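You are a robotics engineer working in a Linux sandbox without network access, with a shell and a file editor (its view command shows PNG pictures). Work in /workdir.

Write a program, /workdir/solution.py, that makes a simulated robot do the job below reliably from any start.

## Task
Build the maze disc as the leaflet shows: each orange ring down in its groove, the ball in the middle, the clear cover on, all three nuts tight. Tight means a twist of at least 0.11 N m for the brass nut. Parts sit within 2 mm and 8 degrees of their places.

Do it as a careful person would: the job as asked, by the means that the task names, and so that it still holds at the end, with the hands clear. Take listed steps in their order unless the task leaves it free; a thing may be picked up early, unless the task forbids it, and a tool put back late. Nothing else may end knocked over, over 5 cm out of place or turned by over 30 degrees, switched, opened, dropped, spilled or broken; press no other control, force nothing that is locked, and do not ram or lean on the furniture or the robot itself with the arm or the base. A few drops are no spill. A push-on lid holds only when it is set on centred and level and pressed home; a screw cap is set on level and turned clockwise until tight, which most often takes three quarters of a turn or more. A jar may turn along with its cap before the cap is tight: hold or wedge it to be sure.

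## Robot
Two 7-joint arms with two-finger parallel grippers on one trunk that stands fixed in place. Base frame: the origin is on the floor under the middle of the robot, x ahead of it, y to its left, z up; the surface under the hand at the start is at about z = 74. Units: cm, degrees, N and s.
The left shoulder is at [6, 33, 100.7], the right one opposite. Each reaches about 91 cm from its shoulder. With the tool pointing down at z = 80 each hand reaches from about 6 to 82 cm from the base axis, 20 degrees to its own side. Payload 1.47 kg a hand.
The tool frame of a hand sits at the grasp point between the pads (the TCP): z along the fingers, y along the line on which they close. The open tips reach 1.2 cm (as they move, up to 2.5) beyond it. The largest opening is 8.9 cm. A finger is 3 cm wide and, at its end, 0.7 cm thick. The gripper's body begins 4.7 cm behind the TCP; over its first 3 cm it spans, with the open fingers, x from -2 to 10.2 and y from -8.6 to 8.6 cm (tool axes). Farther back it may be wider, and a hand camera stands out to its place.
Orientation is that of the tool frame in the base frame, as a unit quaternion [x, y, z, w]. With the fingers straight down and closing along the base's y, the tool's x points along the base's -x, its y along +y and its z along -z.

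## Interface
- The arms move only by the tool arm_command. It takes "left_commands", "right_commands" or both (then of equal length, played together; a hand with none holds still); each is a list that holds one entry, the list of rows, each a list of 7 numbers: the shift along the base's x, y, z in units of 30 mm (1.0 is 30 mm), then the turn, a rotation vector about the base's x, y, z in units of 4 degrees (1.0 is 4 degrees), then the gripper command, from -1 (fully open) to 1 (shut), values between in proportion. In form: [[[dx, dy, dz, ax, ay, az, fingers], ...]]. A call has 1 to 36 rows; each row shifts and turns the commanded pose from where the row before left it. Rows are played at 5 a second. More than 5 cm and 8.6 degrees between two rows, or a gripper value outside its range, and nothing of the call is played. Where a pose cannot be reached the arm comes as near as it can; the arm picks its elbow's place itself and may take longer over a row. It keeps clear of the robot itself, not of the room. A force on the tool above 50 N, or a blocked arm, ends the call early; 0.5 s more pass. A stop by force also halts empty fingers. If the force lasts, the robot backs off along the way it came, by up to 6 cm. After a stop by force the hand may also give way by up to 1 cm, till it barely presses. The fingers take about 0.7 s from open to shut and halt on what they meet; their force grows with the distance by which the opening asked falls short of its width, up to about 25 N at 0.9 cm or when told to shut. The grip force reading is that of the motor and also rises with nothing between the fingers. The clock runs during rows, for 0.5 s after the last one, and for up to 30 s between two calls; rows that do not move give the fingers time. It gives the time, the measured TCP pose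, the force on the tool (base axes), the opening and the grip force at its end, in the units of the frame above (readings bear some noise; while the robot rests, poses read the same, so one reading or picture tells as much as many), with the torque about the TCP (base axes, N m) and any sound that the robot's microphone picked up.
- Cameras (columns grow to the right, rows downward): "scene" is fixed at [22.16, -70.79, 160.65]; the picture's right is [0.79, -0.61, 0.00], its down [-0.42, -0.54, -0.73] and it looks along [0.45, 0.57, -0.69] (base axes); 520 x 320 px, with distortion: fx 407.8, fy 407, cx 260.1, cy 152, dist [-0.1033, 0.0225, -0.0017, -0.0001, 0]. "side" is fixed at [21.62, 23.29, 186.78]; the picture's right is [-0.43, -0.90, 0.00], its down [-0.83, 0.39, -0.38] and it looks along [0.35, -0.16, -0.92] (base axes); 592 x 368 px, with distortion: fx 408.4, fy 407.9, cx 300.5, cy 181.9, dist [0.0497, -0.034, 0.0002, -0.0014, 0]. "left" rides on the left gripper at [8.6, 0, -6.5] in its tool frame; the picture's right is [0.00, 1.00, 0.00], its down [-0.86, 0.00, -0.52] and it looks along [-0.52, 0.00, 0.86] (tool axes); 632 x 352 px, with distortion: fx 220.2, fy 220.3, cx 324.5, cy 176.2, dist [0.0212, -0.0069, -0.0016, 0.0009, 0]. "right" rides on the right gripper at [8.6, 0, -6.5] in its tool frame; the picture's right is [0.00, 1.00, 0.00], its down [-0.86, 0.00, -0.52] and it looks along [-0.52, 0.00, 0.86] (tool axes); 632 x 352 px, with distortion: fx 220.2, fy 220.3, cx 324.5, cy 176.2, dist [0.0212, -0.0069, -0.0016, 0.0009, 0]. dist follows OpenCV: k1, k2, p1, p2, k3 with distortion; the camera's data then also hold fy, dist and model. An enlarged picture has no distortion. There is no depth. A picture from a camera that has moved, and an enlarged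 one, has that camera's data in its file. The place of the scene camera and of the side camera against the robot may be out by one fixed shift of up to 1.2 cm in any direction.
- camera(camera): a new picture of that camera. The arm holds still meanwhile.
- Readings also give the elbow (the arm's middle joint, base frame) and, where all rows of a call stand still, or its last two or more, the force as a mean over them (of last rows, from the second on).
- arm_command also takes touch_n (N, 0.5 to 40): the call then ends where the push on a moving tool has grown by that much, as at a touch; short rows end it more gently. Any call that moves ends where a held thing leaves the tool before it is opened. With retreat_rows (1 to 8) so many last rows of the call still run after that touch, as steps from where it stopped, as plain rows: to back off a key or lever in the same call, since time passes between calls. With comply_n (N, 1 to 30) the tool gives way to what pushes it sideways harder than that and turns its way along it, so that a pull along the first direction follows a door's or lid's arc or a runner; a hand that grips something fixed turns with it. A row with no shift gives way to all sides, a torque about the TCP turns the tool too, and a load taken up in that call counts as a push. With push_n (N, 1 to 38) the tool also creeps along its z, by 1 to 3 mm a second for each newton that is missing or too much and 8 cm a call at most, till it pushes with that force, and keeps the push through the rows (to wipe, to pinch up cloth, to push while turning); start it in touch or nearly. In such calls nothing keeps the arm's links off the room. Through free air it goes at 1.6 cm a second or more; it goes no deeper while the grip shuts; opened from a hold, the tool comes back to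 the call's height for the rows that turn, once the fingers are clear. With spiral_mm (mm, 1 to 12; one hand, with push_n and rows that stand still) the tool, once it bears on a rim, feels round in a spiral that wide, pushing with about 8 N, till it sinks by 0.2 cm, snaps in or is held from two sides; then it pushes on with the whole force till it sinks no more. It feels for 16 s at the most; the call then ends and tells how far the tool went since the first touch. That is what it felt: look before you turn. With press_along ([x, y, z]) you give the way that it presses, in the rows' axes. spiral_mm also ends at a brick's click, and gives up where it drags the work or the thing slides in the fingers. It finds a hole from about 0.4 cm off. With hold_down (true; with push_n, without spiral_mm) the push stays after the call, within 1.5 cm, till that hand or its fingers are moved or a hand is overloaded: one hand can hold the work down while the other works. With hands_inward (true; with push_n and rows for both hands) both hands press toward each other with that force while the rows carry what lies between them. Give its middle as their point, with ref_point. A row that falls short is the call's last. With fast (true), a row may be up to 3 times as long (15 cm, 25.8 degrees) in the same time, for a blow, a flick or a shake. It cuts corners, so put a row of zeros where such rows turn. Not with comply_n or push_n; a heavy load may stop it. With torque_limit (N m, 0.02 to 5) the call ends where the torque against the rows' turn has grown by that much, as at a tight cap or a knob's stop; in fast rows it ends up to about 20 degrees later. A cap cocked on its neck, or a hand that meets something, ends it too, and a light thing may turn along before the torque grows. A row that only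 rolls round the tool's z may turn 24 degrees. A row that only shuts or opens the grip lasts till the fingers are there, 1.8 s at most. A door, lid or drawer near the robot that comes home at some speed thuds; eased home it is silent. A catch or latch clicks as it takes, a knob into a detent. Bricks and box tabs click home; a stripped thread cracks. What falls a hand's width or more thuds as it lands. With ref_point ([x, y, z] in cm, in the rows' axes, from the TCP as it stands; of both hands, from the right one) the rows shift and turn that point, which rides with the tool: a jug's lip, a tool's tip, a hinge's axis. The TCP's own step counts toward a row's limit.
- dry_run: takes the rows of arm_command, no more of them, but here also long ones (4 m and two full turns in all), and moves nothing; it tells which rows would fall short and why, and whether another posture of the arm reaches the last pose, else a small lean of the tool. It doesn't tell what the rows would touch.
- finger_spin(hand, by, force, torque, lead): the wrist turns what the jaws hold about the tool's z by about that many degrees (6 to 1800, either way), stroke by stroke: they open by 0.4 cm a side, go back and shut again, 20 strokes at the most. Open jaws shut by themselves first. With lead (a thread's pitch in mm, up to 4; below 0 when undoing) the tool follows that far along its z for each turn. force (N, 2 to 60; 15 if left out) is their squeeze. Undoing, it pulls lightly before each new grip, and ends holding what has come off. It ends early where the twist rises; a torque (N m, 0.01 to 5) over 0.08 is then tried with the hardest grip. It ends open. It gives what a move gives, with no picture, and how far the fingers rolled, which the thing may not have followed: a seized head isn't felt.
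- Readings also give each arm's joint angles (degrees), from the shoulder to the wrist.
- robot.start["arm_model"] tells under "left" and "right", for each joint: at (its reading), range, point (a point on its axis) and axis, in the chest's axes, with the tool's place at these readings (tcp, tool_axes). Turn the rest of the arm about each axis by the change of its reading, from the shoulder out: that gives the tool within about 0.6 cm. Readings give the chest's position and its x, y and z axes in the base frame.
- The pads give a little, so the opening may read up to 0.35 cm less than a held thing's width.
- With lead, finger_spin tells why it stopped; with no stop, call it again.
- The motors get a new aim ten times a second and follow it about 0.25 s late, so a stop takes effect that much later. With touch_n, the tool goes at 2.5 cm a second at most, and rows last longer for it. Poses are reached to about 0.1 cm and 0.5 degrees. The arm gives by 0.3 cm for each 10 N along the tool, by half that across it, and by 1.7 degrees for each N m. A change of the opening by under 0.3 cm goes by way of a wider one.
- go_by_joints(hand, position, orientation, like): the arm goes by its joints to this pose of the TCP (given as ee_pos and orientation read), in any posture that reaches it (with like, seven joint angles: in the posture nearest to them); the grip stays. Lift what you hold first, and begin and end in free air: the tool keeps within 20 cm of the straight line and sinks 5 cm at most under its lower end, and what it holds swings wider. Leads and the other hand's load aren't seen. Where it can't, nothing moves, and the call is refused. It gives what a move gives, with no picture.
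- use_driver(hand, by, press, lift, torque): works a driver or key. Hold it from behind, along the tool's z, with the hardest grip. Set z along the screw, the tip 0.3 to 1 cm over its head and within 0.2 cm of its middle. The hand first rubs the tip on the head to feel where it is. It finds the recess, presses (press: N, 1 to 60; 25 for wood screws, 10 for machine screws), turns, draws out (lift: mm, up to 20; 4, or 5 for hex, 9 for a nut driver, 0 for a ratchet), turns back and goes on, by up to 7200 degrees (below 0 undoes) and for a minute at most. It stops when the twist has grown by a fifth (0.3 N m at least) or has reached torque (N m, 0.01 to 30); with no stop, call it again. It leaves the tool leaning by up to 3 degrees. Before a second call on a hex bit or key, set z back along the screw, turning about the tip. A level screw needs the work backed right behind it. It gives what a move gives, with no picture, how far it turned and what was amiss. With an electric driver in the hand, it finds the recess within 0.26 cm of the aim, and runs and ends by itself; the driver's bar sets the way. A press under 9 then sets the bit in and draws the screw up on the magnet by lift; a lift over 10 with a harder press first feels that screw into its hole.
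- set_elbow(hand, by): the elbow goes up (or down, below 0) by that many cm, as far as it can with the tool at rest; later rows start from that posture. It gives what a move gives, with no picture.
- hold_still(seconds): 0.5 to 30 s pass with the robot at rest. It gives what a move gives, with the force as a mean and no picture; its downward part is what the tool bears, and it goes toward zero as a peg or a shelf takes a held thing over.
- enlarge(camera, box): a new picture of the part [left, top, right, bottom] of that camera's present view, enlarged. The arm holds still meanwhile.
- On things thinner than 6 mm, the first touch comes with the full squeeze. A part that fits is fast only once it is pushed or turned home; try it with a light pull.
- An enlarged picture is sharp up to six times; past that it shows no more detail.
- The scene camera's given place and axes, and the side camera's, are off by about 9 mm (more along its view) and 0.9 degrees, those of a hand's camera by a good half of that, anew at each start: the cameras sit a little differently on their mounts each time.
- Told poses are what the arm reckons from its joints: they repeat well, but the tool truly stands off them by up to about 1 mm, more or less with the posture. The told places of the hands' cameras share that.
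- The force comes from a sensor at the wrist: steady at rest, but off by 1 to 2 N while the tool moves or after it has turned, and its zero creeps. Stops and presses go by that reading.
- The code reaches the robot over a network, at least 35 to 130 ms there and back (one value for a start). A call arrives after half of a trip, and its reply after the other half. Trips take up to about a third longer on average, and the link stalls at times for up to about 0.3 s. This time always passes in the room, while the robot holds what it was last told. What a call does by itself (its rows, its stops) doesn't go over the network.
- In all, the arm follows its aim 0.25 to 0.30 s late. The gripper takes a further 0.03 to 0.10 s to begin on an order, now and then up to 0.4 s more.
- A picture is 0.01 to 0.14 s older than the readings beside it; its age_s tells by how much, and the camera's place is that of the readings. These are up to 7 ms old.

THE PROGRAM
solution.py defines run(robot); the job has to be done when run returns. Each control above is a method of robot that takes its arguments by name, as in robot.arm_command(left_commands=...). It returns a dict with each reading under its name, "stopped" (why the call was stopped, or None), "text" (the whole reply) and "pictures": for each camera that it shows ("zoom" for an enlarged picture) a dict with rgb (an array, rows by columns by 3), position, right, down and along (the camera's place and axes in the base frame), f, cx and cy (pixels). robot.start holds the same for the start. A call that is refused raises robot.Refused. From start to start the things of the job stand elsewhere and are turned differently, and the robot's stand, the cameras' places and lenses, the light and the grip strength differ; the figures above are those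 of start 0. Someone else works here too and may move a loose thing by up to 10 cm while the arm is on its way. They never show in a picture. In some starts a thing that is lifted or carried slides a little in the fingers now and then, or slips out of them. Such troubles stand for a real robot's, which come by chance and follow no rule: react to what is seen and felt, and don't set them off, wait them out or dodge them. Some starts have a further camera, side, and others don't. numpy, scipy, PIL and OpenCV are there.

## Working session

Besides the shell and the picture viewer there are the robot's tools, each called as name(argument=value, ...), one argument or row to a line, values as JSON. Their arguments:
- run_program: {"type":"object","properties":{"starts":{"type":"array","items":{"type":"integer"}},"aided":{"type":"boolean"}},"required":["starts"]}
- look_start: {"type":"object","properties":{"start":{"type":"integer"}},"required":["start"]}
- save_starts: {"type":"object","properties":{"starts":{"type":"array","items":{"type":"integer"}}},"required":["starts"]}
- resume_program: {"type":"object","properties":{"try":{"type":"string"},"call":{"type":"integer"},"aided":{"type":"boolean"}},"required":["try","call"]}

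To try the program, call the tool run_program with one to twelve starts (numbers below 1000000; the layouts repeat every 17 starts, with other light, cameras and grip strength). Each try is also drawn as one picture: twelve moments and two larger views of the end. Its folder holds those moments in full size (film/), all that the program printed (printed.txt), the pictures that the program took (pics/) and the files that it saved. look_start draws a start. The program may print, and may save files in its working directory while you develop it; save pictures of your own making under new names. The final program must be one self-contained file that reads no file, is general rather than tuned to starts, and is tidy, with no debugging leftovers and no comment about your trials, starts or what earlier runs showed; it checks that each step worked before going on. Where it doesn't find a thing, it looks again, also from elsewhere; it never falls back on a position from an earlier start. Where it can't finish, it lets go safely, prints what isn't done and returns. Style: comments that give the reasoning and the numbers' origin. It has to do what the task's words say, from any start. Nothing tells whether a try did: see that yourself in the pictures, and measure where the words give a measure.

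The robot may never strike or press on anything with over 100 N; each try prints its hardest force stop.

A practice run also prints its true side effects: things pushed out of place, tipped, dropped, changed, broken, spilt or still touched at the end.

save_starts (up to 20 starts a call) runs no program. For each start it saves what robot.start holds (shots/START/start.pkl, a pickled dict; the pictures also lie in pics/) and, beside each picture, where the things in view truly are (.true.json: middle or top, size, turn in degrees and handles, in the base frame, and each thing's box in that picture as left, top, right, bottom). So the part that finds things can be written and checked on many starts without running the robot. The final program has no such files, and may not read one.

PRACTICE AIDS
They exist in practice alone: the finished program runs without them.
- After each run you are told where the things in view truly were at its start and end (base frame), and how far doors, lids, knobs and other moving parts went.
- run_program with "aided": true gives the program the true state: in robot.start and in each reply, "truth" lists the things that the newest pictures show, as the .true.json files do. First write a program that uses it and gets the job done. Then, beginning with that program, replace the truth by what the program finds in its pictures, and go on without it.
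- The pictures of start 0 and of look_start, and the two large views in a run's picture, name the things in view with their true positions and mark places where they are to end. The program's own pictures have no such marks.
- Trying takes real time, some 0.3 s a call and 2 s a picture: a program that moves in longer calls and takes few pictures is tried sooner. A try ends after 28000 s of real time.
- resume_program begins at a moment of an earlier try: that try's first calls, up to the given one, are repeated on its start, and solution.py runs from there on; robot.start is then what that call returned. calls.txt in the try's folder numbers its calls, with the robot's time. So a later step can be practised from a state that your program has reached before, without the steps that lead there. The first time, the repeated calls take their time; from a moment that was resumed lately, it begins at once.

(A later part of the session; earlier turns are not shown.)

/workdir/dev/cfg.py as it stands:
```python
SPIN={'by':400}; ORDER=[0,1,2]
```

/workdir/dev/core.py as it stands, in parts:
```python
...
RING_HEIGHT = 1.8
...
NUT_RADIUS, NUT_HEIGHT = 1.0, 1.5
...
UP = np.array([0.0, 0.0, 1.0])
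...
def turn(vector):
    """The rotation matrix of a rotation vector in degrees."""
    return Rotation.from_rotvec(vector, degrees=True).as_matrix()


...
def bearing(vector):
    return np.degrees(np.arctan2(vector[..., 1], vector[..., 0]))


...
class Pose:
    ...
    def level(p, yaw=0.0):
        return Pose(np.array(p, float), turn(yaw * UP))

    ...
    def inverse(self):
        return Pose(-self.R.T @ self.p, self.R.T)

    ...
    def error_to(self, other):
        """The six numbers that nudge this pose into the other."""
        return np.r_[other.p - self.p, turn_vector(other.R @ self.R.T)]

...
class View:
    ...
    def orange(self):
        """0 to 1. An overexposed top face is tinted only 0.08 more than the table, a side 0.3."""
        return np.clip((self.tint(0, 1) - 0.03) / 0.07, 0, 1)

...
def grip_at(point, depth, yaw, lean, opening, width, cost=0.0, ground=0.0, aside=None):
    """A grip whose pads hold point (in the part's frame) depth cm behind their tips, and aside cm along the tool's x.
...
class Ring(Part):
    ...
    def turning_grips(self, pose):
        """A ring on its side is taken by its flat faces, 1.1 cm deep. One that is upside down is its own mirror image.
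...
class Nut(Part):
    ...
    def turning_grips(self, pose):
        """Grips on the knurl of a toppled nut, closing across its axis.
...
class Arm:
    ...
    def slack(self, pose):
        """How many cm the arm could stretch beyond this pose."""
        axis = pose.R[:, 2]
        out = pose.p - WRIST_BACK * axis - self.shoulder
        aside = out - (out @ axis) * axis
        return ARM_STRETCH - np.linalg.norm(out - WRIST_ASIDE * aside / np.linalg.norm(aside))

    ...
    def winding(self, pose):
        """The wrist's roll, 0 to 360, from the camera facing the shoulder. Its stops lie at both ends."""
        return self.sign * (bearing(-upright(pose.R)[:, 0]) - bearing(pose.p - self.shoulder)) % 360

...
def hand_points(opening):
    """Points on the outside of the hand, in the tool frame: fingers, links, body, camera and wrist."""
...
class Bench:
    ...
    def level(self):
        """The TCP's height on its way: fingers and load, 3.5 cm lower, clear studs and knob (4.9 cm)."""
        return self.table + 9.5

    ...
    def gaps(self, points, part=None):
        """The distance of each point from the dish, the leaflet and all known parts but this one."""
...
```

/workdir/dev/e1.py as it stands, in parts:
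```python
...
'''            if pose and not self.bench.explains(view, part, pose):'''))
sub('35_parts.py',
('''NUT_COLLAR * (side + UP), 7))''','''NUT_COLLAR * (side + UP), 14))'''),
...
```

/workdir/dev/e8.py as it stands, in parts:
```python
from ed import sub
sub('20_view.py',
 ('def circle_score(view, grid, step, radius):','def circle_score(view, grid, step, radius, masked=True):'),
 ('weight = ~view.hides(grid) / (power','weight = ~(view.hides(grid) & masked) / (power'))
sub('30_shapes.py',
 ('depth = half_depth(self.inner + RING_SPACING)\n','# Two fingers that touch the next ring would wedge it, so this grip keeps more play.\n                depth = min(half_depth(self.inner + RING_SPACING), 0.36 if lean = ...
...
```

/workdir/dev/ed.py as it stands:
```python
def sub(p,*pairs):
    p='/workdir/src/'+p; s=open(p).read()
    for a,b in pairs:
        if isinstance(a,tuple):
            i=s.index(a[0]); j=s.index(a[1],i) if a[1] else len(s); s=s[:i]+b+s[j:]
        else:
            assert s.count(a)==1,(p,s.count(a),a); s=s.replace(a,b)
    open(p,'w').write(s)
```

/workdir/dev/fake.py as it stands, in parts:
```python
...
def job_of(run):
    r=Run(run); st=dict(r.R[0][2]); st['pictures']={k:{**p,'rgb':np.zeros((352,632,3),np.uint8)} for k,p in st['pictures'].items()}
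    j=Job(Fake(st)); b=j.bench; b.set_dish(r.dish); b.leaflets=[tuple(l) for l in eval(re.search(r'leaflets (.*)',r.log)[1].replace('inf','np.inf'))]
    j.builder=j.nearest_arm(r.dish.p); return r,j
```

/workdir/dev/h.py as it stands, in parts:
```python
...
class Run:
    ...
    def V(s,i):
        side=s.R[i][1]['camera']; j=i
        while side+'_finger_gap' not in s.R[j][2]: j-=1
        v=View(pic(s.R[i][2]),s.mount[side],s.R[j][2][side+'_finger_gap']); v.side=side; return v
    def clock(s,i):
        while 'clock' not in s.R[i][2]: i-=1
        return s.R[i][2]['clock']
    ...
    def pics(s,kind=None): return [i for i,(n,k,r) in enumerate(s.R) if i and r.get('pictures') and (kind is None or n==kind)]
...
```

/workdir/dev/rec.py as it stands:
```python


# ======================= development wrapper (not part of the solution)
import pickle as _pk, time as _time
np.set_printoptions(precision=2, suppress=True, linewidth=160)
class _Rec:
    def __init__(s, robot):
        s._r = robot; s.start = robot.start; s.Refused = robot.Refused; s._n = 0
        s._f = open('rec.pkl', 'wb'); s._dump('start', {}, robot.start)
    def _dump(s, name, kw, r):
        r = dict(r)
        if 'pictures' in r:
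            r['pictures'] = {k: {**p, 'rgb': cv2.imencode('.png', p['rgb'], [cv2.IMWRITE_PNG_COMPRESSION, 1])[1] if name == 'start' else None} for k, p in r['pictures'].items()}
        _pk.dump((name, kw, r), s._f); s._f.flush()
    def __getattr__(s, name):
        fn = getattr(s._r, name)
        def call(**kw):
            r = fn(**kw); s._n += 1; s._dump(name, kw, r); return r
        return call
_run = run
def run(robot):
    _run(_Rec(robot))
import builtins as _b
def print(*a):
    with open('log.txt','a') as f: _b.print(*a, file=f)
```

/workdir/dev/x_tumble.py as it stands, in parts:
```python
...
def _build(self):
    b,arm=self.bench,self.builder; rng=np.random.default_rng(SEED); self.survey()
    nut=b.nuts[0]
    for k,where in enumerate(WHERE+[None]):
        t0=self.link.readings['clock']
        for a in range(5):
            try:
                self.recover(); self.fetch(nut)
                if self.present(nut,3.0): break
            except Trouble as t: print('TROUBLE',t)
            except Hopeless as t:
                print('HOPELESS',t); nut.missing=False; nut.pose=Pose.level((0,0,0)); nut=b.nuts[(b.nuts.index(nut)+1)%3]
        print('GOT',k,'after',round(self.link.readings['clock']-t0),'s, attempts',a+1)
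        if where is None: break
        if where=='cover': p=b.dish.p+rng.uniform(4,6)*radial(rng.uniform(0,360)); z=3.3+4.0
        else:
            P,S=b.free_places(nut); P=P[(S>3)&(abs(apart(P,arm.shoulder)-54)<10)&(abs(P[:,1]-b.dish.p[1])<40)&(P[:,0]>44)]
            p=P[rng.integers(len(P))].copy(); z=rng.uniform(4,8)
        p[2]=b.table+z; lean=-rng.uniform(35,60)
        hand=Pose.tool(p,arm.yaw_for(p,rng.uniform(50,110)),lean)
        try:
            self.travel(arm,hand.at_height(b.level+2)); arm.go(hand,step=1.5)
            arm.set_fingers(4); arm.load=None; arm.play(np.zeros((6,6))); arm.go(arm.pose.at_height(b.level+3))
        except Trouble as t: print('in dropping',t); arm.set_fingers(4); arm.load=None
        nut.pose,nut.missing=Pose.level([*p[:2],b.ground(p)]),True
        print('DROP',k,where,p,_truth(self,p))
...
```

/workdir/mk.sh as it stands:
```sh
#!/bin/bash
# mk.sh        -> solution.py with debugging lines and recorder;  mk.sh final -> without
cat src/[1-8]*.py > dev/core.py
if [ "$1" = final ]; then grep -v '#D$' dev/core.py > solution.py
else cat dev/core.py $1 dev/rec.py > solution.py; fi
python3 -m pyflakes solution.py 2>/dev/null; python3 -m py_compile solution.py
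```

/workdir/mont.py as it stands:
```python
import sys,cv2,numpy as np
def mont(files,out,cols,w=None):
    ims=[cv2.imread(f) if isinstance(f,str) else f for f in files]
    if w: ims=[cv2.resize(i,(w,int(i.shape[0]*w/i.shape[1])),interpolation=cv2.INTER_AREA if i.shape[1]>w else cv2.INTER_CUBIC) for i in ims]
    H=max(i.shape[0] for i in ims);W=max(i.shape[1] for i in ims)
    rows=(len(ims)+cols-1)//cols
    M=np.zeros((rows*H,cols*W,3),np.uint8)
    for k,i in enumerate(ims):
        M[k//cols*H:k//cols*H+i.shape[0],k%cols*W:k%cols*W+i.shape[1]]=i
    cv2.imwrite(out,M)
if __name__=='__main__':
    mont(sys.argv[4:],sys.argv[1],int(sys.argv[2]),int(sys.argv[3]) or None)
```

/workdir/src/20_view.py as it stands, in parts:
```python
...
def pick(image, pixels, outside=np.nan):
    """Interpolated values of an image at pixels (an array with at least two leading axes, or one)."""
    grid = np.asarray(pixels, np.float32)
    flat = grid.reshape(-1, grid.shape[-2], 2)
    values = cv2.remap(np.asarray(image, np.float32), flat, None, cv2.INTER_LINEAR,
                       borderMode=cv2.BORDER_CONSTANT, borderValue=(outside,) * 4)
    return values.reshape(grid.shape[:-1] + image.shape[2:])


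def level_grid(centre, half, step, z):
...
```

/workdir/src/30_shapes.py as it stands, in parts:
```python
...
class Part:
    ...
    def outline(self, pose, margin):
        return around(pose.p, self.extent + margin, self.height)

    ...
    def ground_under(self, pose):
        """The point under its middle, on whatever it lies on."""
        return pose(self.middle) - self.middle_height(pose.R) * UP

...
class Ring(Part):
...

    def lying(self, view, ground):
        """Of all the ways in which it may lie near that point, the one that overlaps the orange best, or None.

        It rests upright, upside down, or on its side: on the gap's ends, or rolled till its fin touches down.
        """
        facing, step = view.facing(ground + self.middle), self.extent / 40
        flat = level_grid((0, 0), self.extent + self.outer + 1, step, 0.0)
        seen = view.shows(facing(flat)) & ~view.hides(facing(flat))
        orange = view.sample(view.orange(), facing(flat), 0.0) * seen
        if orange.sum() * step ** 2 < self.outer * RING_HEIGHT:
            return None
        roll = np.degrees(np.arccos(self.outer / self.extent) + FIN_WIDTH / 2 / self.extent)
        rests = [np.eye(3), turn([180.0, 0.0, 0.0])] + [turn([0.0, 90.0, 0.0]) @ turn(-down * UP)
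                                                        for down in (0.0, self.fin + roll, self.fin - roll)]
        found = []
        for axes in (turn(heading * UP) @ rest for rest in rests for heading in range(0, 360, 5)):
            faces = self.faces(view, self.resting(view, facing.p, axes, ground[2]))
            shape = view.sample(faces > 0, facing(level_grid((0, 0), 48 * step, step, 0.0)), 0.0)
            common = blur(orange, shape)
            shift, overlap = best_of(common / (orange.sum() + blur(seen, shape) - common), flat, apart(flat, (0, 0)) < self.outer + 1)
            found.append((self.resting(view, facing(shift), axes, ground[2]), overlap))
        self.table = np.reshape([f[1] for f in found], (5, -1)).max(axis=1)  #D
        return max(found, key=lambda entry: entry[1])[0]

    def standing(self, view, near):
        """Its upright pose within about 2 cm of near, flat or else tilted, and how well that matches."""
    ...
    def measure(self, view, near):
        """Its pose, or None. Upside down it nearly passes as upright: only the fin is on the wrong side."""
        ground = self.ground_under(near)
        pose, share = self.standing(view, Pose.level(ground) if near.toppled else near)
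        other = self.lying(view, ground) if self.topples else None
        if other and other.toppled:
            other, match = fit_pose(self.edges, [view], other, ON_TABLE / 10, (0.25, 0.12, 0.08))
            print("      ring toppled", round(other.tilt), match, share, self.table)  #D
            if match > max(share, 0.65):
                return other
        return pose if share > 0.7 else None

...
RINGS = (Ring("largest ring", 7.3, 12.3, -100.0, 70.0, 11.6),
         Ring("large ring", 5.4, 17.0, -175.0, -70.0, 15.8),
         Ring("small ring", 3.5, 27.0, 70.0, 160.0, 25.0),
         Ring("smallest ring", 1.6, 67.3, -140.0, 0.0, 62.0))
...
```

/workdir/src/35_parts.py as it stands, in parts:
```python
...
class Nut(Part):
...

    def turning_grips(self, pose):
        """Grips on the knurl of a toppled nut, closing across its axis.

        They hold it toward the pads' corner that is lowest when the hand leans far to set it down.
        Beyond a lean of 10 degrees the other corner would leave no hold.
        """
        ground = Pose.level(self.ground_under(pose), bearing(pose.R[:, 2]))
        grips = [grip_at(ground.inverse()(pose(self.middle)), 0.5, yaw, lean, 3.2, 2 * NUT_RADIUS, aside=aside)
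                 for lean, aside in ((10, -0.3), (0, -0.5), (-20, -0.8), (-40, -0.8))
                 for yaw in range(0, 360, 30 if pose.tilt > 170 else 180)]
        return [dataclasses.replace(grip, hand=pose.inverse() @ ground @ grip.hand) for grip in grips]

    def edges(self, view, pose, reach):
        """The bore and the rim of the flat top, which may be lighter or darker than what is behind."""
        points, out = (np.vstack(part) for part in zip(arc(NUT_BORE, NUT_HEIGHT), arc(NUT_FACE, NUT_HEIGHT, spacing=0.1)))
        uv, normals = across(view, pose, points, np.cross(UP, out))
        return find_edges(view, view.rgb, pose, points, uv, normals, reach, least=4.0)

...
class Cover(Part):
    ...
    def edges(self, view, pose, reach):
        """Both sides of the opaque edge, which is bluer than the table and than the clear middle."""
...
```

View /workdir/dev/o.png

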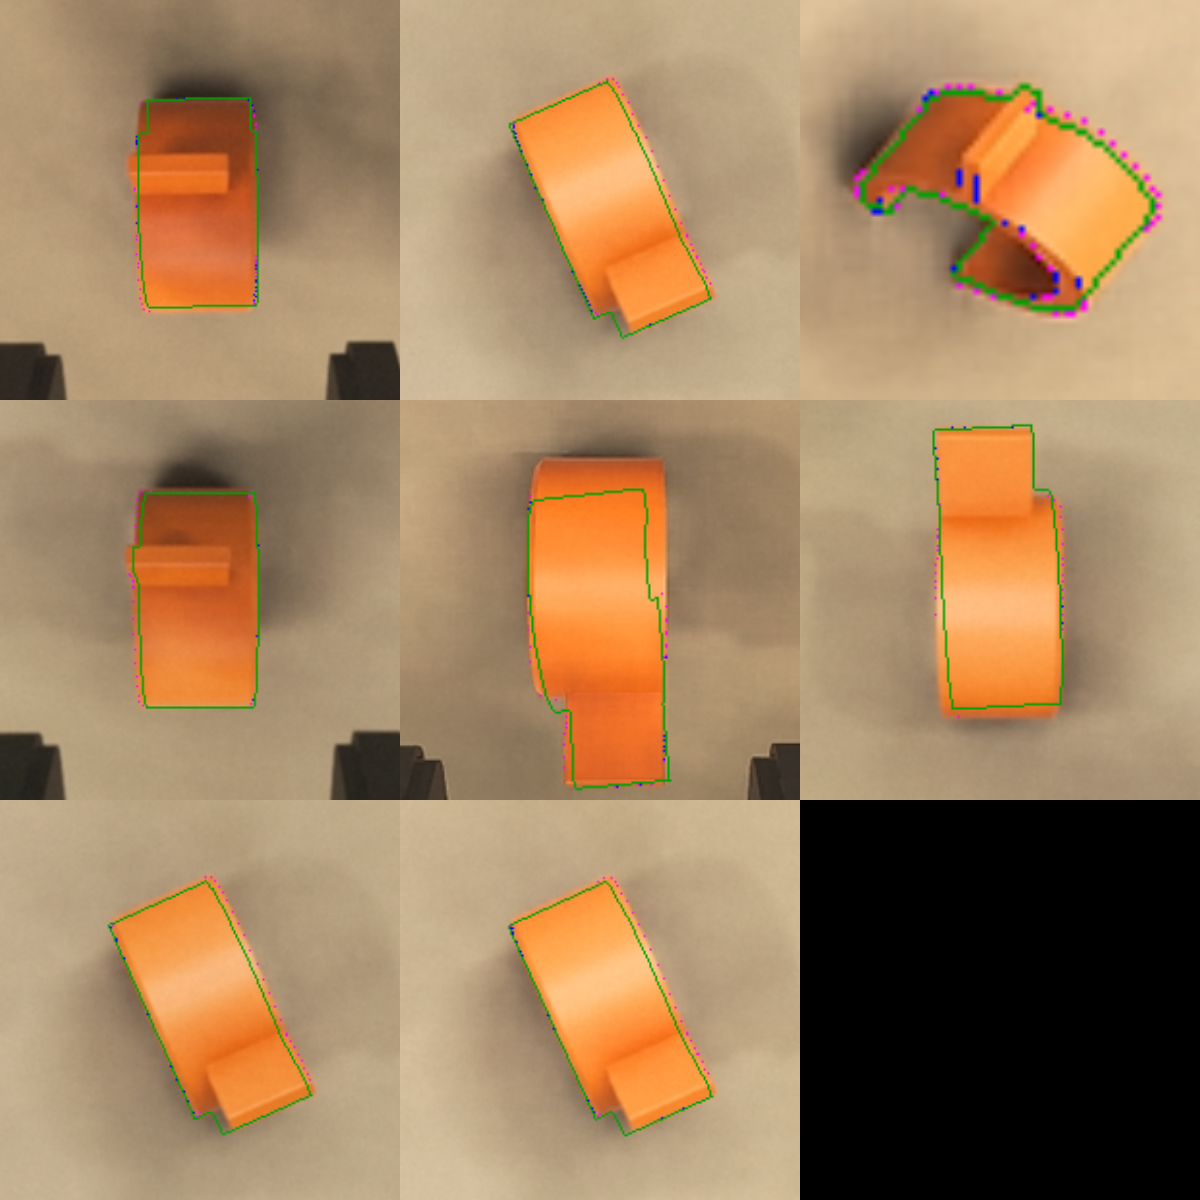

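```bash
cd /workdir/dev && cat > /tmp/e.py <<'E'
from ed import sub
sub('30_shapes.py',
('''    def lying(self, view, ground):
        """Of all the ways in which it may lie near that point, the one that overlaps the orange best, or None.

        It rests upright, upside down, or on its side: on the gap's ends, or rolled till its fin touches down.
        """
        facing, step''','''    def lying(self, view, near):
        """Of all the ways in which it may lie near there, the one that overlaps the orange best, and that overlap.

        It rests upright, upside down, or on its side: on the gap's ends, or rolled till its fin touches down.
        Seen edge-on, these last look alike to 2 %, so the attitude that an earlier look found wins a tie.
        """
        ground = self.ground_under(near)
        facing, step'''),
('''        if orange.sum() * step ** 2 < self.outer * RING_HEIGHT:
            return None
''','''        if orange.sum() * step ** 2 < self.outer * RING_HEIGHT:
            return None, 0.0
'''),
('''        return max(found, key=lambda entry: entry[1])[0]

    def standing''','''        return max(found, key=lambda entry: entry[1] + 0.04 * (
            near.toppled and np.linalg.norm(near.error_to(entry[0])[3:]) < 12))

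    def standing'''),
('''        ground = self.ground_under(near)
        pose, share = self.standing(view, Pose.level(ground) if near.toppled else near)
        other = self.lying(view, ground) if self.topples else None
''','''        pose, share = self.standing(view, Pose.level(self.ground_under(near)) if near.toppled else near)
        other, overlap = self.lying(view, near) if self.topples else (None, 0.0)
'''),
('''            if match > max(share, 0.65):
                return other
''','''            # On its side it may show hardly any edges but its outline.
            if match > max(share, 0.65) or (other.tilt < 135 and overlap > 0.8 and share < 0.5):
                return other
'''))
E
python3 /tmp/e.py 2>&1 || PYTHONPATH=. python3 /tmp/e.py; cd .. && ./mk.sh && cd dev && cat > q3.py <<'E'
from h import *
r=Run('041_start112'); r.mount=Run('039_start112').mount; g=RINGS[3]
import io,contextlib
for chain in ([(30,[37.33,6.1]),(32,),(41,),(43,)],[(69,[51,-13.8]),(73,),(82,),(89,),(107,),(112,),(118,),(129,),(133,)]):
    near=Pose.level([*chain[0][1],73.96])
    for c in chain:
        with contextlib.redirect_stdout(io.StringIO()): p=g.measure(r.V(c[0]),near)
        print(c[0],p and (p(g.middle),round(p.tilt),round(bearing(p.R[:,2]))),g.table)
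        near=p or near
E
python3 q3.py; cat q2.py
```

```text
Traceback (most recent call last):
  File "/tmp/e.py", line 1, in <module>
    from ed import sub
ModuleNotFoundError: No module named 'ed'
30 (array([37.06,  5.92, 75.46]), 90, 141) [0.29 0.3  0.85 0.84 0.77]
from h import *
import sys,io,contextlib
for d in sorted(glob.glob(f'/workdir/runs/{sys.argv[1]}_start*')):
    r=Run(os.path.basename(d)); out=[]
    for g in RINGS[2:]:
        P=[np.array(p.split(','),float) for p in re.findall(r'take '+g.name+r' .*\n(?:      .*\n)*    look \(array\(\[([^\]]*)\]',r.log)]
        for i in r.pics('enlarge'):
            if r.clock(i)>r.fitted().get(g.name,1e9): break
            x=r.R[i][2]; q=x['pictures']['zoom']; v=None
            for p in P:
                if p[2]>75: continue
                v=v or r.V(i); u=v.project(p+.9*UP)
                if np.hypot(u[0]-v.width/2,u[1]-v.height/2)<40 and not g.grips(0)[0].fits(v.opening) and v.opening>1.5:
                    with contextlib.redirect_stdout(io.StringIO()): m=g.measure(v,Pose.level(p))
                    t=g.table; out.append(f"{g.name[:6]}:{m and round(m.tilt)}({t[0]-t[1:].max():+.2f})"); break
    print(r.start,*out,flush=True)Traceback (most recent call last):
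  File "/workdir/dev/q3.py", line 7, in <module>
    with contextlib.redirect_stdout(io.StringIO()): p=g.measure(r.V(c[0]),near)
                                                      ~~~~~~~~~^^^^^^^^^^^^^^^^
  File "/workdir/dev/core.py", line 784, in measure
    pose, share = self.standing(view, Pose.level(self.ground_under(near)) if near.toppled else near)
                  ~~~~~~~~~~~~~^^^^^^^^^^^^^^^^^^^^^^^^^^^^^^^^^^^^^^^^^^^^^^^^^^^^^^^^^^^^^^^^^^^^^
  File "/workdir/dev/core.py", line 774, in standing
    centred = fit_pose(self.edges, [view], start, sigma * NO_YAW, (0.5, 0.25, 0.12))[0]
              ~~~~~~~~^^^^^^^^^^^^^^^^^^^^^^^^^^^^^^^^^^^^^^^^^^^^^^^^^^^^^^^^^^^^^^
  File "/workdir/dev/core.py", line 487, in fit_pose
    sets = [edges_of(view, start.nudged(six), reach) for view in views]
            ~~~~~~~~^^^^^^^^^^^^^^^^^^^^^^^^^^^^^^^^
  File "/workdir/dev/core.py", line 677, in edges
    return find_edges(view, image, pose, self.points[keep], uv[keep], normals[keep], reach, least=4.0)
  File "/workdir/dev/core.py", line 418, in find_edges
    inside = view.shows(pose(points), border=3) & ~view.hides(pose(points))
                                                   ~~~~~~~~~~^^^^^^^^^^^^^^
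  File "/workdir/dev/core.py", line 241, in hides
    return self.sample(self.hidden_mask(), points, 0.0) > 0
           ~~~~~~~~~~~^^^^^^^^^^^^^^^^^^^^^^^^^^^^^^^^^
  File "/workdir/dev/core.py", line 290, in sample
    return pick(image, self.project(points), outside)
  File "/workdir/dev/core.py", line 348, in pick
    flat = grid.reshape(-1, grid.shape[-2], 2)
ValueError: cannot reshape array of size 0 into shape (0,2)
```

```bash
cd /workdir/dev && cat > /tmp/e.py <<'E'
from ed import sub
sub('20_view.py',
('''    grid = np.asarray(pixels, np.float32)
    flat = grid.reshape(-1, grid.shape[-2], 2)
    values = cv2.remap(np.asarray(image, np.float32), flat, None, cv2.INTER_LINEAR,
                       borderMode=cv2.BORDER_CONSTANT, borderValue=(outside,) * 4)
    return values.reshape(grid.shape[:-1] + image.shape[2:])
''','''    grid = np.asarray(pixels, np.float32)
    shape = grid.shape[:-1] + image.shape[2:]
    if not grid.size:
        return np.zeros(shape)
    return cv2.remap(np.asarray(image, np.float32), grid.reshape(-1, grid.shape[-2], 2), None, cv2.INTER_LINEAR,
                     borderMode=cv2.BORDER_CONSTANT, borderValue=(outside,) * 4).reshape(shape)
'''))
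E
PYTHONPATH=. python3 /tmp/e.py; cd .. && ./mk.sh && cd dev && sed -i 's/(32,),/(36,),(37,),/' q3.py && python3 q3.py
```

```text
30 (array([37.06,  5.92, 75.46]), 90, 141) [0.29 0.3  0.85 0.84 0.77]
36 None [0.29 0.3  0.85 0.84 0.77]
37 (array([37.13,  5.87, 75.46]), 90, 142) [0.45 0.44 0.93 0.92 0.88]
41 (array([37.06,  5.8 , 75.46]), 90, 141) [0.49 0.48 0.94 0.94 0.87]
43 (array([37.11,  5.96, 75.46]), 90, 141) [0.49 0.49 0.94 0.93 0.88]
69 (array([ 50.86, -14.04,  75.46]), 90, 112) [0.31 0.33 0.9  0.88 0.8 ]
73 (array([ 50.91, -14.13,  75.46]), 90, 111) [0.56 0.61 0.89 0.79 0.68]
82 (array([ 50.91, -14.04,  75.46]), 90, 111) [0.49 0.49 0.94 0.93 0.87]
89 (array([ 50.83, -14.05,  75.46]), 90, 111) [0.47 0.46 0.94 0.84 0.87]
107 (array([ 50.89, -14.03,  75.46]), 90, 111) [0.38 0.39 0.9  0.84 0.83]
112 (array([ 50.91, -14.05,  75.46]), 90, 111) [0.31 0.34 0.91 0.87 0.82]
118 (array([ 50.92, -14.15,  75.46]), 90, 111) [0.57 0.63 0.92 0.81 0.69]
129 (array([ 50.9 , -14.09,  75.46]), 90, 111) [0.31 0.33 0.86 0.84 0.78]
133 (array([ 50.93, -14.1 ,  75.46]), 90, 111) [0.58 0.64 0.92 0.82 0.69]
```

```bash
cd /workdir/dev && grep FITTED ../runs/025_start91/log.txt; printf 'SEED=5\nWHERE=["table","table","cover","table"]\n' > cfg.py; T=$(grep 'FITTED cover' ../runs/025_start91/log.txt | sed 's/.*t=//'); python3 rs.py 025_start91 $T dev/cfg.py dev/x_tumble.py
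```

```text
FITTED largest ring t=195.5
FITTED large ring t=307.2
FITTED small ring t=383.4
FITTED smallest ring t=478.5
FITTED ball t=504.7
FITTED cover t=536.4
FITTED nut 1 t=714.3
FITTED nut 2 t=912.5
FITTED nut 3 t=1103.2
resume 025_start91 call 288 fitted ['largest ring', 'large ring', 'small ring', 'smallest ring', 'ball', 'cover']
```

resume_program(
  try="025_start91",
  call=288,
  aided=true,
)

```text
start 91: the program ran to its end; ended at 1046 s after 349 calls; force stops 0; side effects: none; picture: runs/042_start91/film.png
truly, at the start (base frame, cm): smallest maze ring middle [55.4, -28.6, 74.9], turned 71.0 degrees; small maze ring middle [85.8, 57.8, 74.9], turned -109.0 degrees; large maze ring middle [73.5, -18.6, 74.9], turned -1.0 degrees; largest maze ring middle [43.7, -9.1, 74.9], turned 168.0 degrees; steel ball middle [55.5, -1.0, 74.6], turned 166.0 degrees; clear cover middle [50.5, 36.6, 75.8], turned -92.0 degrees; brass nut middle [75.5, 30.8, 74.7], turned -119.0 degrees; brass nut middle [70.5, 40.6, 74.7], turned 5.0 degrees; brass nut middle [80.6, 35.7, 74.7], turned -62.0 degrees; lamp module middle [56.0, 70.0, 76.1], turned -90.0 degrees; tower pole middle [55.0, 80.0, 76.9], turned -90.0 degrees; maze dish middle [60.5, 12.0, 76.4], turned -90.0 degrees; ball holder middle [73.5, -4.0, 74.6], turned -90.0 degrees; lamp module middle [67.0, 69.0, 76.1], turned -90.0 degrees
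truly, at the end (base frame, cm): smallest maze ring middle [60.0, 11.9, 76.0], turned -91.0 degrees; small maze ring middle [60.5, 11.9, 76.0], turned -90.0 degrees; large maze ring middle [60.5, 12.3, 76.0], turned -90.0 degrees; largest maze ring middle [60.6, 12.0, 76.0], turned -90.0 degrees; clear cover middle [60.5, 12.1, 77.9], turned -90.0 degrees; brass nut middle [63.6, 11.2, 78.2], turned -77.0 degrees; brass nut middle [70.5, 40.6, 74.7], turned 5.0 degrees; brass nut middle [80.6, 35.7, 74.7], turned -62.0 degrees; lamp module middle [56.0, 70.0, 76.1], turned -90.0 degrees; tower pole middle [55.0, 80.0, 76.9], turned -90.0 degrees; lamp module middle [67.0, 69.0, 76.1], turned -90.0 degrees; tower lid middle [67.0, 79.5, 74.8], turned -90.0 degrees
```

```bash
cd /workdir && grep -v -E 'settle|ring share|joints' runs/042_start91/log.txt | grep -E 'DROP|GOT|TROUBLE|HOPELESS|stand up|dropping|Stopped|Trying|look None' | cut -c1-200
```

```text
GOT 0 after 32 s, attempts 1
DROP 0 table [50.44 47.95 81.19] [([50.2, 46.2, 74.9], 48), ([70.5, 40.6, 74.7], 0)]
  stand up 50 0 [44.44 -2.05 73.96] 88.63400299080462
GOT 1 after 80 s, attempts 1
DROP 1 table [62.44 47.95 78.18] [([62.6, 46.4, 74.9], 48), ([70.5, 40.6, 74.7], 0), ([80.6, 35.7, 74.7], 0)]
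  stand up 50 0 [38.44 -8.05 73.96] 88.64180494800209
GOT 2 after 78 s, attempts 1
DROP 2 cover [64.34 13.18 81.26] [([63.6, 11.2, 78.2], 48)]
TROUBLE no hand can get at the toppled nut 1
TROUBLE no hand can get at the toppled nut 1
TROUBLE no hand can get at the toppled nut 1
TROUBLE no hand can get at the toppled nut 1
TROUBLE no hand can get at the toppled nut 1
GOT 3 after 62 s, attempts 5
DROP 3 table [ 52.44 -10.05  79.7 ] [([63.6, 11.2, 78.2], 48)]
TROUBLE no hand can get at the toppled nut 1
TROUBLE no hand can get at the toppled nut 1
TROUBLE no hand can get at the toppled nut 1
TROUBLE no hand can get at the toppled nut 1
TROUBLE no hand can get at the toppled nut 1
GOT 4 after 78 s, attempts 5
```

```bash
cd /workdir && grep -E 'identify nut' runs/042_start91/log.txt | tail -22 | cut -c1-170 | uniq | head -8; cat dev/fake.py | head -40; cd dev; python3 - <<'E'
from h import *
r=Run('042_start91')
print([(i,r.clock(i)) for i in r.pics('enlarge')][-30:])
E
```

```text
    identify nut 1 [79.84  0.01 73.96] None
    identify nut 1 [83.14 17.26 73.96] (array([82.35, 18.26, 74.39]), np.float64(45.0), np.float64(50.0))
    identify nut 1 [54.19  2.41 73.96] None
    identify nut 1 [83.14 26.11 73.96] (array([84.42, 23.39, 74.96]), np.float64(130.0), np.float64(90.0))
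    identify nut 1 [51.49  4.81 73.96] None
    identify nut 1 [49.39 14.86 73.96] None
    identify nut 1 [60.34 11.95 77.26] None
    identify nut 1 [63.54 11.25 77.26] (array([63.4 , 10.53, 77.69]), np.float64(75.0), np.float64(50.0))
from h import *
class Fake:
    class Refused(Exception): pass
    def __init__(s,start): s.start=start
def job_of(run):
    r=Run(run); st=dict(r.R[0][2]); st['pictures']={k:{**p,'rgb':np.zeros((352,632,3),np.uint8)} for k,p in st['pictures'].items()}
    j=Job(Fake(st)); b=j.bench; b.set_dish(r.dish); b.leaflets=[tuple(l) for l in eval(re.search(r'leaflets (.*)',r.log)[1].replace('inf','np.inf'))]
    j.builder=j.nearest_arm(r.dish.p); return r,j
[(310, 1013.3), (311, 1013.3), (312, 1013.3), (313, 1013.3), (314, 1013.3), (315, 1013.3), (316, 1013.3), (317, 1013.3), (318, 1013.3), (319, 1013.3), (320, 1013.3), (321, 1013.3), (323, 1020.0), (324, 1020.0), (325, 1020.0), (330, 1026.6), (331, 1026.6), (332, 1026.6), (333, 1026.6), (334, 1026.6), (335, 1026.6), (336, 1026.6), (337, 1026.6), (338, 1026.6), (339, 1026.6), (340, 1026.6), (341, 1026.6), (343, 1033.0), (344, 1033.0), (345, 1033.0)]
```

```bash
cd /workdir && grep -E 'identify nut.*array|TROUBLE|DROP|nut fallen' runs/042_start91/log.txt | awk '/DROP 2/{f=1} f' | grep -B1 -E 'array|DROP' | cut -c1-150 | head -40; cd dev; python3 - <<'E'
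from fake import *
r,j=job_of('025_start91'); b=j.bench
print(b.leaflets, b.dish.p)
for p in b.parts[:6]: p.fitted=True; p.missing=False; p.pose=b.dish@p.seats[0]
n=b.nuts[0]; n.pose=Pose(np.array([63.4,10.53,77.69]),turn(75*UP)@turn([0,50,0]))
for g in n.turning_grips(n.pose):
    h=n.pose@g.hand
    P=h(hand_points(g.narrow)); G=b.gaps(P,n)
    print(g.lean,[ (round(a.slack(h),1),round(a.winding(h))) for a in j.arms],round(G.min(),2),P[G.argmin()].round(1))
E
```

```text
DROP 2 cover [64.34 13.18 81.26] [([63.6, 11.2, 78.2], 48)]
      nut fallen {0: 0.33, 50: 0.51, 90: 0.58, 180: 0.27}
    identify nut 1 [83.39 17.08 73.96] (array([85.06, 17.61, 74.96]), np.float64(100.0), np.float64(90.0))
      nut fallen {0: 0.28, 50: 0.44, 90: 0.58, 180: 0.26}
    identify nut 1 [83.84 26.08 73.96] (array([84.22, 23.16, 74.96]), np.float64(125.0), np.float64(90.0))
      nut fallen {0: 0.54, 50: 0.79, 90: 0.52, 180: 0.35}
    identify nut 1 [63.54 11.25 77.26] (array([63.36, 10.53, 77.69]), np.float64(75.0), np.float64(50.0))
--
      nut fallen {0: 0.31, 50: 0.55, 90: 0.57, 180: 0.27}
    identify nut 1 [83.31 17.28 73.96] (array([85.26, 18.04, 74.96]), np.float64(105.0), np.float64(90.0))
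      nut fallen {0: 0.16, 50: 0.43, 90: 0.57, 180: 0.23}
    identify nut 1 [83.31 26.28 73.96] (array([83.84, 23.91, 74.96]), np.float64(130.0), np.float64(90.0))
--
      nut fallen {0: 0.56, 50: 0.79, 90: 0.53, 180: 0.33}
    identify nut 1 [63.54 11.25 77.26] (array([63.36, 10.53, 77.69]), np.float64(75.0), np.float64(50.0))
--
      nut fallen {0: 0.17, 50: 0.43, 90: 0.58, 180: 0.28}
    identify nut 1 [83.31 26.28 73.96] (array([84.43, 23.5 , 74.96]), np.float64(130.0), np.float64(90.0))
--
      nut fallen {0: 0.56, 50: 0.79, 90: 0.53, 180: 0.35}
    identify nut 1 [63.54 11.25 77.26] (array([63.3 , 10.59, 77.69]), np.float64(70.0), np.float64(50.0))
--
      nut fallen {0: 0.53, 50: 0.79, 90: 0.53, 180: 0.3}
    identify nut 1 [63.54 11.25 77.26] (array([63.3 , 10.55, 77.69]), np.float64(70.0), np.float64(50.0))
--
      nut fallen {0: 0.3, 50: 0.55, 90: 0.56, 180: 0.27}
    identify nut 1 [83.25 17.3  73.96] (array([85.24, 18.02, 74.96]), np.float64(105.0), np.float64(90.0))
      nut fallen {0: 0.17, 50: 0.43, 90: 0.57, 180: 0.24}
    identify nut 1 [83.25 26.3  73.96] (array([83.87, 23.94, 74.96]), np.float64(130.0), np.float64(90.0))
--
      nut fallen {0: 0.56, 50: 0.79, 90: 0.53, 180: 0.33}
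    identify nut 1 [63.54 11.25 77.26] (array([63.36, 10.57, 77.69]), np.float64(75.0), np.float64(50.0))
TROUBLE no hand can get at the toppled nut 1
DROP 3 table [ 52.44 -10.05  79.7 ] [([63.6, 11.2, 78.2], 48)]
      nut fallen {0: 0.53, 50: 0.79, 90: 0.53, 180: 0.34}
    identify nut 1 [63.54 11.25 77.26] (array([63.26, 10.55, 77.69]), np.float64(70.0), np.float64(50.0))
--
      nut fallen {0: 0.31, 50: 0.55, 90: 0.54, 180: 0.25}
    identify nut 1 [83.21 17.3  73.96] (array([82.36, 18.26, 74.39]), np.float64(45.0), np.float64(50.0))
      nut fallen {0: 0.19, 50: 0.43, 90: 0.59, 180: 0.28}
[(76.0, 72.0, 82.0), (79.0, -13.0, 34.0), (76.0, -inf, -58.0), (76.0, 82.0, inf)] [60.44 11.95 75.46]
10 [(np.float64(10.1), 96), (np.float64(3.5), 322)] 0.0 [61.4 12.1 78.7]
10 [(np.float64(11.1), 275), (np.float64(-4.4), 143)] 0.0 [61.3 11.3 78.6]
0 [(np.float64(10.7), 96), (np.float64(0.1), 322)] 0.0 [61.5 12.3 78.7]
0 [(np.float64(10.8), 275), (np.float64(-0.7), 143)] 0.0 [61.2 11.2 78.7]
-20 [(np.float64(11.1), 96), (np.float64(-7.5), 323)] 0.0 [61.5 12.  78.4]
-20 [(np.float64(9.4), 276), (np.float64(6.0), 143)] 0.0 [61.2 11.2 78.4]
-40 [(np.float64(10.3), 95), (np.float64(-15.2), 323)] 0.0 [61.5 12.  78.4]
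-40 [(np.float64(7.0), 276), (np.float64(11.2), 142)] 0.0 [61.2 11.2 78.1]
```

```bash
cd /workdir/dev && cat > /tmp/e.py <<'E'
from ed import sub
sub('35_parts.py',
(('''    def turning_grips(self, pose):
        """Grips on the knurl''','''    def edges(self, view, pose, reach):
        """The bore and'''),
'''    def turning_grips(self, pose):
        """Grips on the knurl of a toppled nut, closing across its axis, or end to end where a neighbour forbids that.

        They hold it toward the pads' corner that is lowest when the hand leans far to set it down.
        Beyond a lean of 10 degrees the other corner would leave no hold.
        """
        ground = Pose.level(self.ground_under(pose), bearing(pose.R[:, 2]))
        lying = ground.inverse() @ pose
        grips = [grip_at(lying(self.middle), 0.5, yaw, lean, 3.2, 2 * NUT_RADIUS, aside=aside)
                 for lean, aside in ((10, -0.3), (0, -0.5), (-20, -0.8), (-40, -0.8))
                 for yaw in range(0, 360, 30 if pose.tilt > 170 else 180)]
        ends = np.sort(lying(self.corners)[:, 0])[[0, -1]]
        grips += [grip_at(np.array([ends.mean(), 0.0, 0.75]), 0.5, yaw, 0, 3.2, np.ptp(ends), cost=10) for yaw in (90, 270)]
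        return [dataclasses.replace(grip, hand=lying.inverse() @ grip.hand) for grip in grips]

'''))
E
cat ed.py; PYTHONPATH=. python3 /tmp/e.py; cd .. ; sed -n '/def turning_grips/,/def spot_on_dish/p' src/35_parts.py; ./mk.sh; head -3 runs/042_start91/calls.txt | cut -c1-150; wc -l runs/042_start91/calls.txt; cd dev;  python3 - <<'E'
from fake import *
r,j=job_of('025_start91'); b=j.bench
for p in b.parts[:6]: p.fitted=True; p.missing=False; p.pose=b.dish@p.seats[0]
n=b.nuts[0]; n.pose=Pose(np.array([63.4,10.53,77.69]),turn(75*UP)@turn([0,50,0]))
for g in n.turning_grips(n.pose)[-2:]:
    h=n.pose@g.hand
    P=h(hand_points(g.narrow)); G=b.gaps(P,n)
    print(g.lean,g.width,[ (round(a.slack(h),1),round(a.winding(h))) for a in j.arms],round(G.min(),2),P[G.argmin()].round(1))
r=Run('042_start91')
for i,(n,k,x) in enumerate(r.R):
    if i and n=='camera' and 'truth' in x and 720<r.clock(i)<800: print(i,r.clock(i),k)
E
```

```text
def sub(p,*pairs):
    p='/workdir/src/'+p; s=open(p).read()
    for a,b in pairs:
        if isinstance(a,tuple):
            i=s.index(a[0]); j=s.index(a[1],i) if a[1] else len(s); s=s[:i]+b+s[j:]
        else:
            assert s.count(a)==1,(p,s.count(a),a); s=s.replace(a,b)
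    open(p,'w').write(s)
    def turning_grips(self, pose):
        """Grips on the knurl of a toppled nut, closing across its axis, or end to end where a neighbour forbids that.

        They hold it toward the pads' corner that is lowest when the hand leans far to set it down.
        Beyond a lean of 10 degrees the other corner would leave no hold.
        """
        ground = Pose.level(self.ground_under(pose), bearing(pose.R[:, 2]))
        lying = ground.inverse() @ pose
        grips = [grip_at(lying(self.middle), 0.5, yaw, lean, 3.2, 2 * NUT_RADIUS, aside=aside)
                 for lean, aside in ((10, -0.3), (0, -0.5), (-20, -0.8), (-40, -0.8))
                 for yaw in range(0, 360, 30 if pose.tilt > 170 else 180)]
        ends = np.sort(lying(self.corners)[:, 0])[[0, -1]]
        grips += [grip_at(np.array([ends.mean(), 0.0, 0.75]), 0.5, yaw, 0, 3.2, np.ptp(ends), cost=10) for yaw in (90, 270)]
        return [dataclasses.replace(grip, hand=lying.inverse() @ grip.hand) for grip in grips]

    def edges(self, view, pose, reach):
        """The bore and the rim of the flat top, which may be lighter or darker than what is behind."""
        points, out = (np.vstack(part) for part in zip(arc(NUT_BORE, NUT_HEIGHT), arc(NUT_FACE, NUT_HEIGHT, spacing=0.1)))
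        uv, normals = across(view, pose, points, np.cross(UP, out))
        return find_edges(view, view.rgb, pose, points, uv, normals, reach, least=4.0)

    def spot_on_dish(self, view, grid, step):
1 1.0 s go_by_joints
2 1.9 s go_by_joints
3 6.9 s arm_command
637 runs/042_start91/calls.txt
0 2.1518153357894683 [(np.float64(10.8), 186), (np.float64(-0.2), 233)] 0.26 [62.5 12.8 77.5]
0 2.1518153357894683 [(np.float64(10.8), 6), (np.float64(-0.2), 53)] 0.26 [64.7  9.6 77.5]
94 765.8 {'camera': 'left'}
98 769.5 {'camera': 'left'}
```

```bash
cd /workdir; grep -E 'take|DROP|GOT' runs/042_start91/log.txt | cut -c1-110; awk '$2>800 && $2<860' runs/042_start91/calls.txt | tr '\n' ';' | cut -c1-1500
```

```text
  take nut 1 left at [75.55 30.73 76.99] lean 0 winding 212 slack 2.9 t=615.3
GOT 0 after 32 s, attempts 1
DROP 0 table [50.44 47.95 81.19] [([50.2, 46.2, 74.9], 48), ([70.5, 40.6, 74.7], 0)]
  take nut 1 left at [50.16 46.84 77.09] lean 0 winding 253 slack 26.2 t=666.8
  take nut 1 left at [44.71 -1.91 77.  ] lean 0 winding 207 slack 20.4 t=715.4
GOT 1 after 80 s, attempts 1
DROP 1 table [62.44 47.95 78.18] [([62.6, 46.4, 74.9], 48), ([70.5, 40.6, 74.7], 0), ([80.6, 35.7, 74.7], 0)]
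  take nut 1 left at [62.79 47.04 77.09] lean 0 winding 241 slack 14.0 t=769.5
  take nut 1 left at [38.51 -7.66 77.  ] lean 0 winding 186 slack 20.4 t=816.6
GOT 2 after 78 s, attempts 1
DROP 2 cover [64.34 13.18 81.26] [([63.6, 11.2, 78.2], 48)]
GOT 3 after 62 s, attempts 5
DROP 3 table [ 52.44 -10.05  79.7 ] [([63.6, 11.2, 78.2], 48)]
GOT 4 after 78 s, attempts 5
399 801.1 s arm_command;400 802.5 s arm_command;401 804.5 s go_by_joints;402 811.2 s arm_command;403 816.6 s arm_command;404 816.7 s camera;405 816.9 s enlarge;406 822.8 s arm_command;407 830.6 s arm_command;408 831.6 s arm_command;409 831.7 s enlarge;410 833.6 s arm_command;411 835.0 s arm_command;412 836.0 s arm_command;413 837.5 s arm_command;414 839.2 s arm_command;415 839.3 s enlarge;416 843.8 s arm_command;417 843.9 s enlarge;418 849.5 s arm_command;419 850.9 s arm_command;420 852.3 s arm_command;421 854.1 s arm_command;422 855.3 s arm_command;423 856.5 s arm_command;424 858.0 s go_by_joints;
```

```bash
cd /workdir/dev && printf 'SEED=11\nWHERE=["cover","cover","cover"]\n' > cfg.py && sed -i 's/rng.uniform(4,6)\*radial/rng.uniform(3,6)*radial/; s/^    nut=b.nuts\[0\]$/    nut=b.nuts[0]\n    if globals().get("LOST"): nut.pose,nut.missing=Pose.level([*LOST,b.ground(np.r_[LOST,0])]),True/' x_tumble.py && echo 'LOST=[64.3,13.2]' >> cfg.py && python3 rs.py 025_start91 536.4 dev/cfg.py dev/x_tumble.py
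```

```text
resume 025_start91 call 288 fitted ['largest ring', 'large ring', 'small ring', 'smallest ring', 'ball', 'cover']
```

resume_program(
  try="042_start91",
  call=421,
  aided=true,
)

```text
start 91: the program ran to its end; ended at 1420 s after 291 calls; force stops 0; side effects: none; picture: runs/043_start91/film.png
truly, at the start (base frame, cm): smallest maze ring middle [55.4, -28.6, 74.9], turned 71.0 degrees; small maze ring middle [85.8, 57.8, 74.9], turned -109.0 degrees; large maze ring middle [73.5, -18.6, 74.9], turned -1.0 degrees; largest maze ring middle [43.7, -9.1, 74.9], turned 168.0 degrees; steel ball middle [55.5, -1.0, 74.6], turned 166.0 degrees; clear cover middle [50.5, 36.6, 75.8], turned -92.0 degrees; brass nut middle [75.5, 30.8, 74.7], turned -119.0 degrees; brass nut middle [70.5, 40.6, 74.7], turned 5.0 degrees; brass nut middle [80.6, 35.7, 74.7], turned -62.0 degrees; lamp module middle [56.0, 70.0, 76.1], turned -90.0 degrees; tower pole middle [55.0, 80.0, 76.9], turned -90.0 degrees; maze dish middle [60.5, 12.0, 76.4], turned -90.0 degrees; ball holder middle [73.5, -4.0, 74.6], turned -90.0 degrees; lamp module middle [67.0, 69.0, 76.1], turned -90.0 degrees
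truly, at the end (base frame, cm): smallest maze ring middle [60.0, 11.9, 76.0], turned -91.0 degrees; small maze ring middle [60.5, 11.9, 76.0], turned -90.0 degrees; large maze ring middle [60.5, 12.3, 76.0], turned -90.0 degrees; largest maze ring middle [60.6, 12.0, 76.0], turned -90.0 degrees; clear cover middle [60.5, 12.1, 77.9], turned -90.0 degrees; brass nut middle [44.7, -2.1, 74.7], turned 18.0 degrees; brass nut middle [70.5, 40.6, 74.7], turned 5.0 degrees; brass nut middle [80.6, 35.7, 74.7], turned -62.0 degrees; lamp module middle [56.0, 70.0, 76.1], turned -90.0 degrees; tower pole middle [55.0, 80.0, 76.9], turned -90.0 degrees; lamp module middle [67.0, 69.0, 76.1], turned -90.0 degrees; tower lid middle [67.0, 79.5, 74.8], turned -90.0 degrees
```

```bash
cd /workdir && grep -E 'DROP|GOT|TROUBLE|HOPELESS|stand up|dropping|Stopped|Trying|look|grip|put down' runs/043_start91/log.txt | cut -c1-170
```

```text
  stand up 50 0 [44.44 -2.05 73.96] 88.63400299080462
    look (array([63.29, 10.69, 77.69]), np.float64(25.0), np.float64(50.0), array([-1.51,  1.45,  0.  ])) [13.9 38.2  8.6 85.7 -6.5 56.7 59.4]
  stand up 50 0 [44.44 -2.05 73.96] 88.63400299080462
    look (array([63.7 , 10.29, 77.69]), np.float64(55.0), np.float64(50.0), array([ 4.13, -3.98,  0.  ])) [12.6 37.9 10.3 86.2 -7.8 56.6 50.2]
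  stand up 50 0 [44.44 -2.05 73.96] 88.63400299080462
    look (array([63.55, 10.38, 77.69]), np.float64(45.0), np.float64(50.0), array([-1.56,  0.91,  0.  ])) [16.6 37.2  4.7 87.  -3.2 55.6 76.9]
  stand up 50 0 [44.44 -2.05 73.96] 88.63400299080462
    look (array([63.5 , 10.38, 77.69]), np.float64(45.0), np.float64(50.0), array([-0.45, -0.04,  0.  ])) [15.5 37.8  6.3 86.2 -4.6 56.3 68.5]
    grip False 1.97 2.0 27.8 [ 0.66 -0.03 -0.3 ]
  put down nut 1 [44.44 -2.05 73.96] -132
    look (array([44.45, -2.01, 73.97]), np.float64(-0.0), np.float64(0.0), array([-0.31,  0.01,  0.06])) [ 22.   20.7  21.5 115.  -10.2  46.3  34.1]
    grip False 1.97 2.0 28.0 [-0.59  0.53 -0.41]
GOT 0 after 107 s, attempts 1
DROP 0 cover [57.05 11.97 81.26] [([55.6, 10.8, 78.2], 48)]
  stand up 50 0 [44.44 -2.05 73.96] 88.63400299080462
    look (array([54.87, 10.85, 77.69]), np.float64(0.0), np.float64(50.0), array([-1.01,  2.96,  0.  ])) [ 23.2  24.    0.6 108.1  -0.6  47.9  39.3]
  stand up 50 0 [44.44 -2.05 73.96] 88.63400299080462
    look (array([55.02, 10.35, 77.69]), np.float64(25.0), np.float64(50.0), array([ 1.49, -4.92,  0.  ])) [ 20.8  24.    3.3 108.1  -1.8  48.2  24.8]
  stand up 50 0 [44.44 -2.05 73.96] 88.63400299080462
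    look (array([54.93, 10.77, 77.69]), np.float64(5.0), np.float64(50.0), array([-0.89,  4.13,  0.  ])) [ 24.4  23.9  -0.7 108.3   0.6  48.   48.3]
  stand up 50 0 [44.44 -2.05 73.96] 88.63400299080462
    look (array([54.85, 10.8 , 77.69]), np.float64(0.0), np.float64(50.0), array([-0.85,  0.33,  0.  ])) [ 21.5  23.7   2.5 108.6  -1.4  47.4  29.9]
    grip False 1.97 2.0 27.8 [ 0.08  0.1  -0.9 ]
  put down nut 1 [44.44 -2.05 73.96] -132
    look (array([44.44, -1.99, 73.97]), np.float64(0.0), np.float64(0.0), array([-0.56,  0.18,  0.09])) [ 20.5  21.2  23.1 114.9 -11.8  46.3  35.2]
    grip False 1.92 2.0 27.8 [-0.43  0.09  0.49]
GOT 1 after 92 s, attempts 1
DROP 1 cover [63.54 10.45 81.26] [([62.7, 9.5, 78.2], 48)]
  stand up 50 10 [38.3  -8.16 74.06] 181.25487699836555
    look (array([62.12,  9.19, 77.69]), np.float64(25.0), np.float64(50.0), array([ 0.47, -0.8 ,  0.  ])) [  1.2  38.6  27.   89.4 -19.6  56.5 -36. ]
    grip False 2.13 2.1518153357894683 28.3 [-0.03 -0.48 -0.03]
  put down nut 1 [38.3  -8.16 74.06] 38
  stand up 90 18 [50.61 -6.32 74.13] 88.17139748033608
    look (array([39.07, -9.25, 74.96]), np.float64(35.0), np.float64(90.0), array([-4.58,  5.1 ,  0.  ])) [ 12.9  12.9  22.5 123.9  -5.9  54.5   3.8]
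    grip False 1.97 2.0 28.1 [-0.45  0.21 -0.14]
  put down nut 1 [50.61 -6.32 74.13] 121
    look (array([50.66, -6.6 , 73.97]), np.float64(0.0), np.float64(0.0), array([-0.28,  0.08,  0.04])) [ 29.6  33.3  14.5  94.2  -9.8  54.  -42.3]
    grip False 1.97 2.0 27.9 [0.44 0.35 0.19]
GOT 2 after 124 s, attempts 1
DROP 2 cover [56.23  7.9  81.26] [([55.4, 6.6, 78.2], 48)]
  stand up 50 0 [44.44 -2.05 73.96] 88.63400299080462
    look (array([55.09,  5.96, 77.69]), np.float64(65.0), np.float64(50.0), array([ 0.94, -0.15,  0.  ])) [ 15.3  26.6  13.7 105.   -8.2  49.6  92.9]
    grip False 2.0 2.0 28.1 [-0.54  0.12  0.  ]
  put down nut 1 [44.44 -2.05 73.96] -132
    look (array([44.65, -2.19, 73.97]), np.float64(-0.0), np.float64(0.0), array([-0.21,  0.  ,  0.08])) [ 12.5  23.   31.9 114.3 -16.3  47.1  38.5]
    grip False 2.0 2.0 27.6 [ 0.59 -0.05 -0.31]
GOT 3 after 82 s, attempts 1
  put down nut 1 [44.65 -2.19 73.96] 0
```

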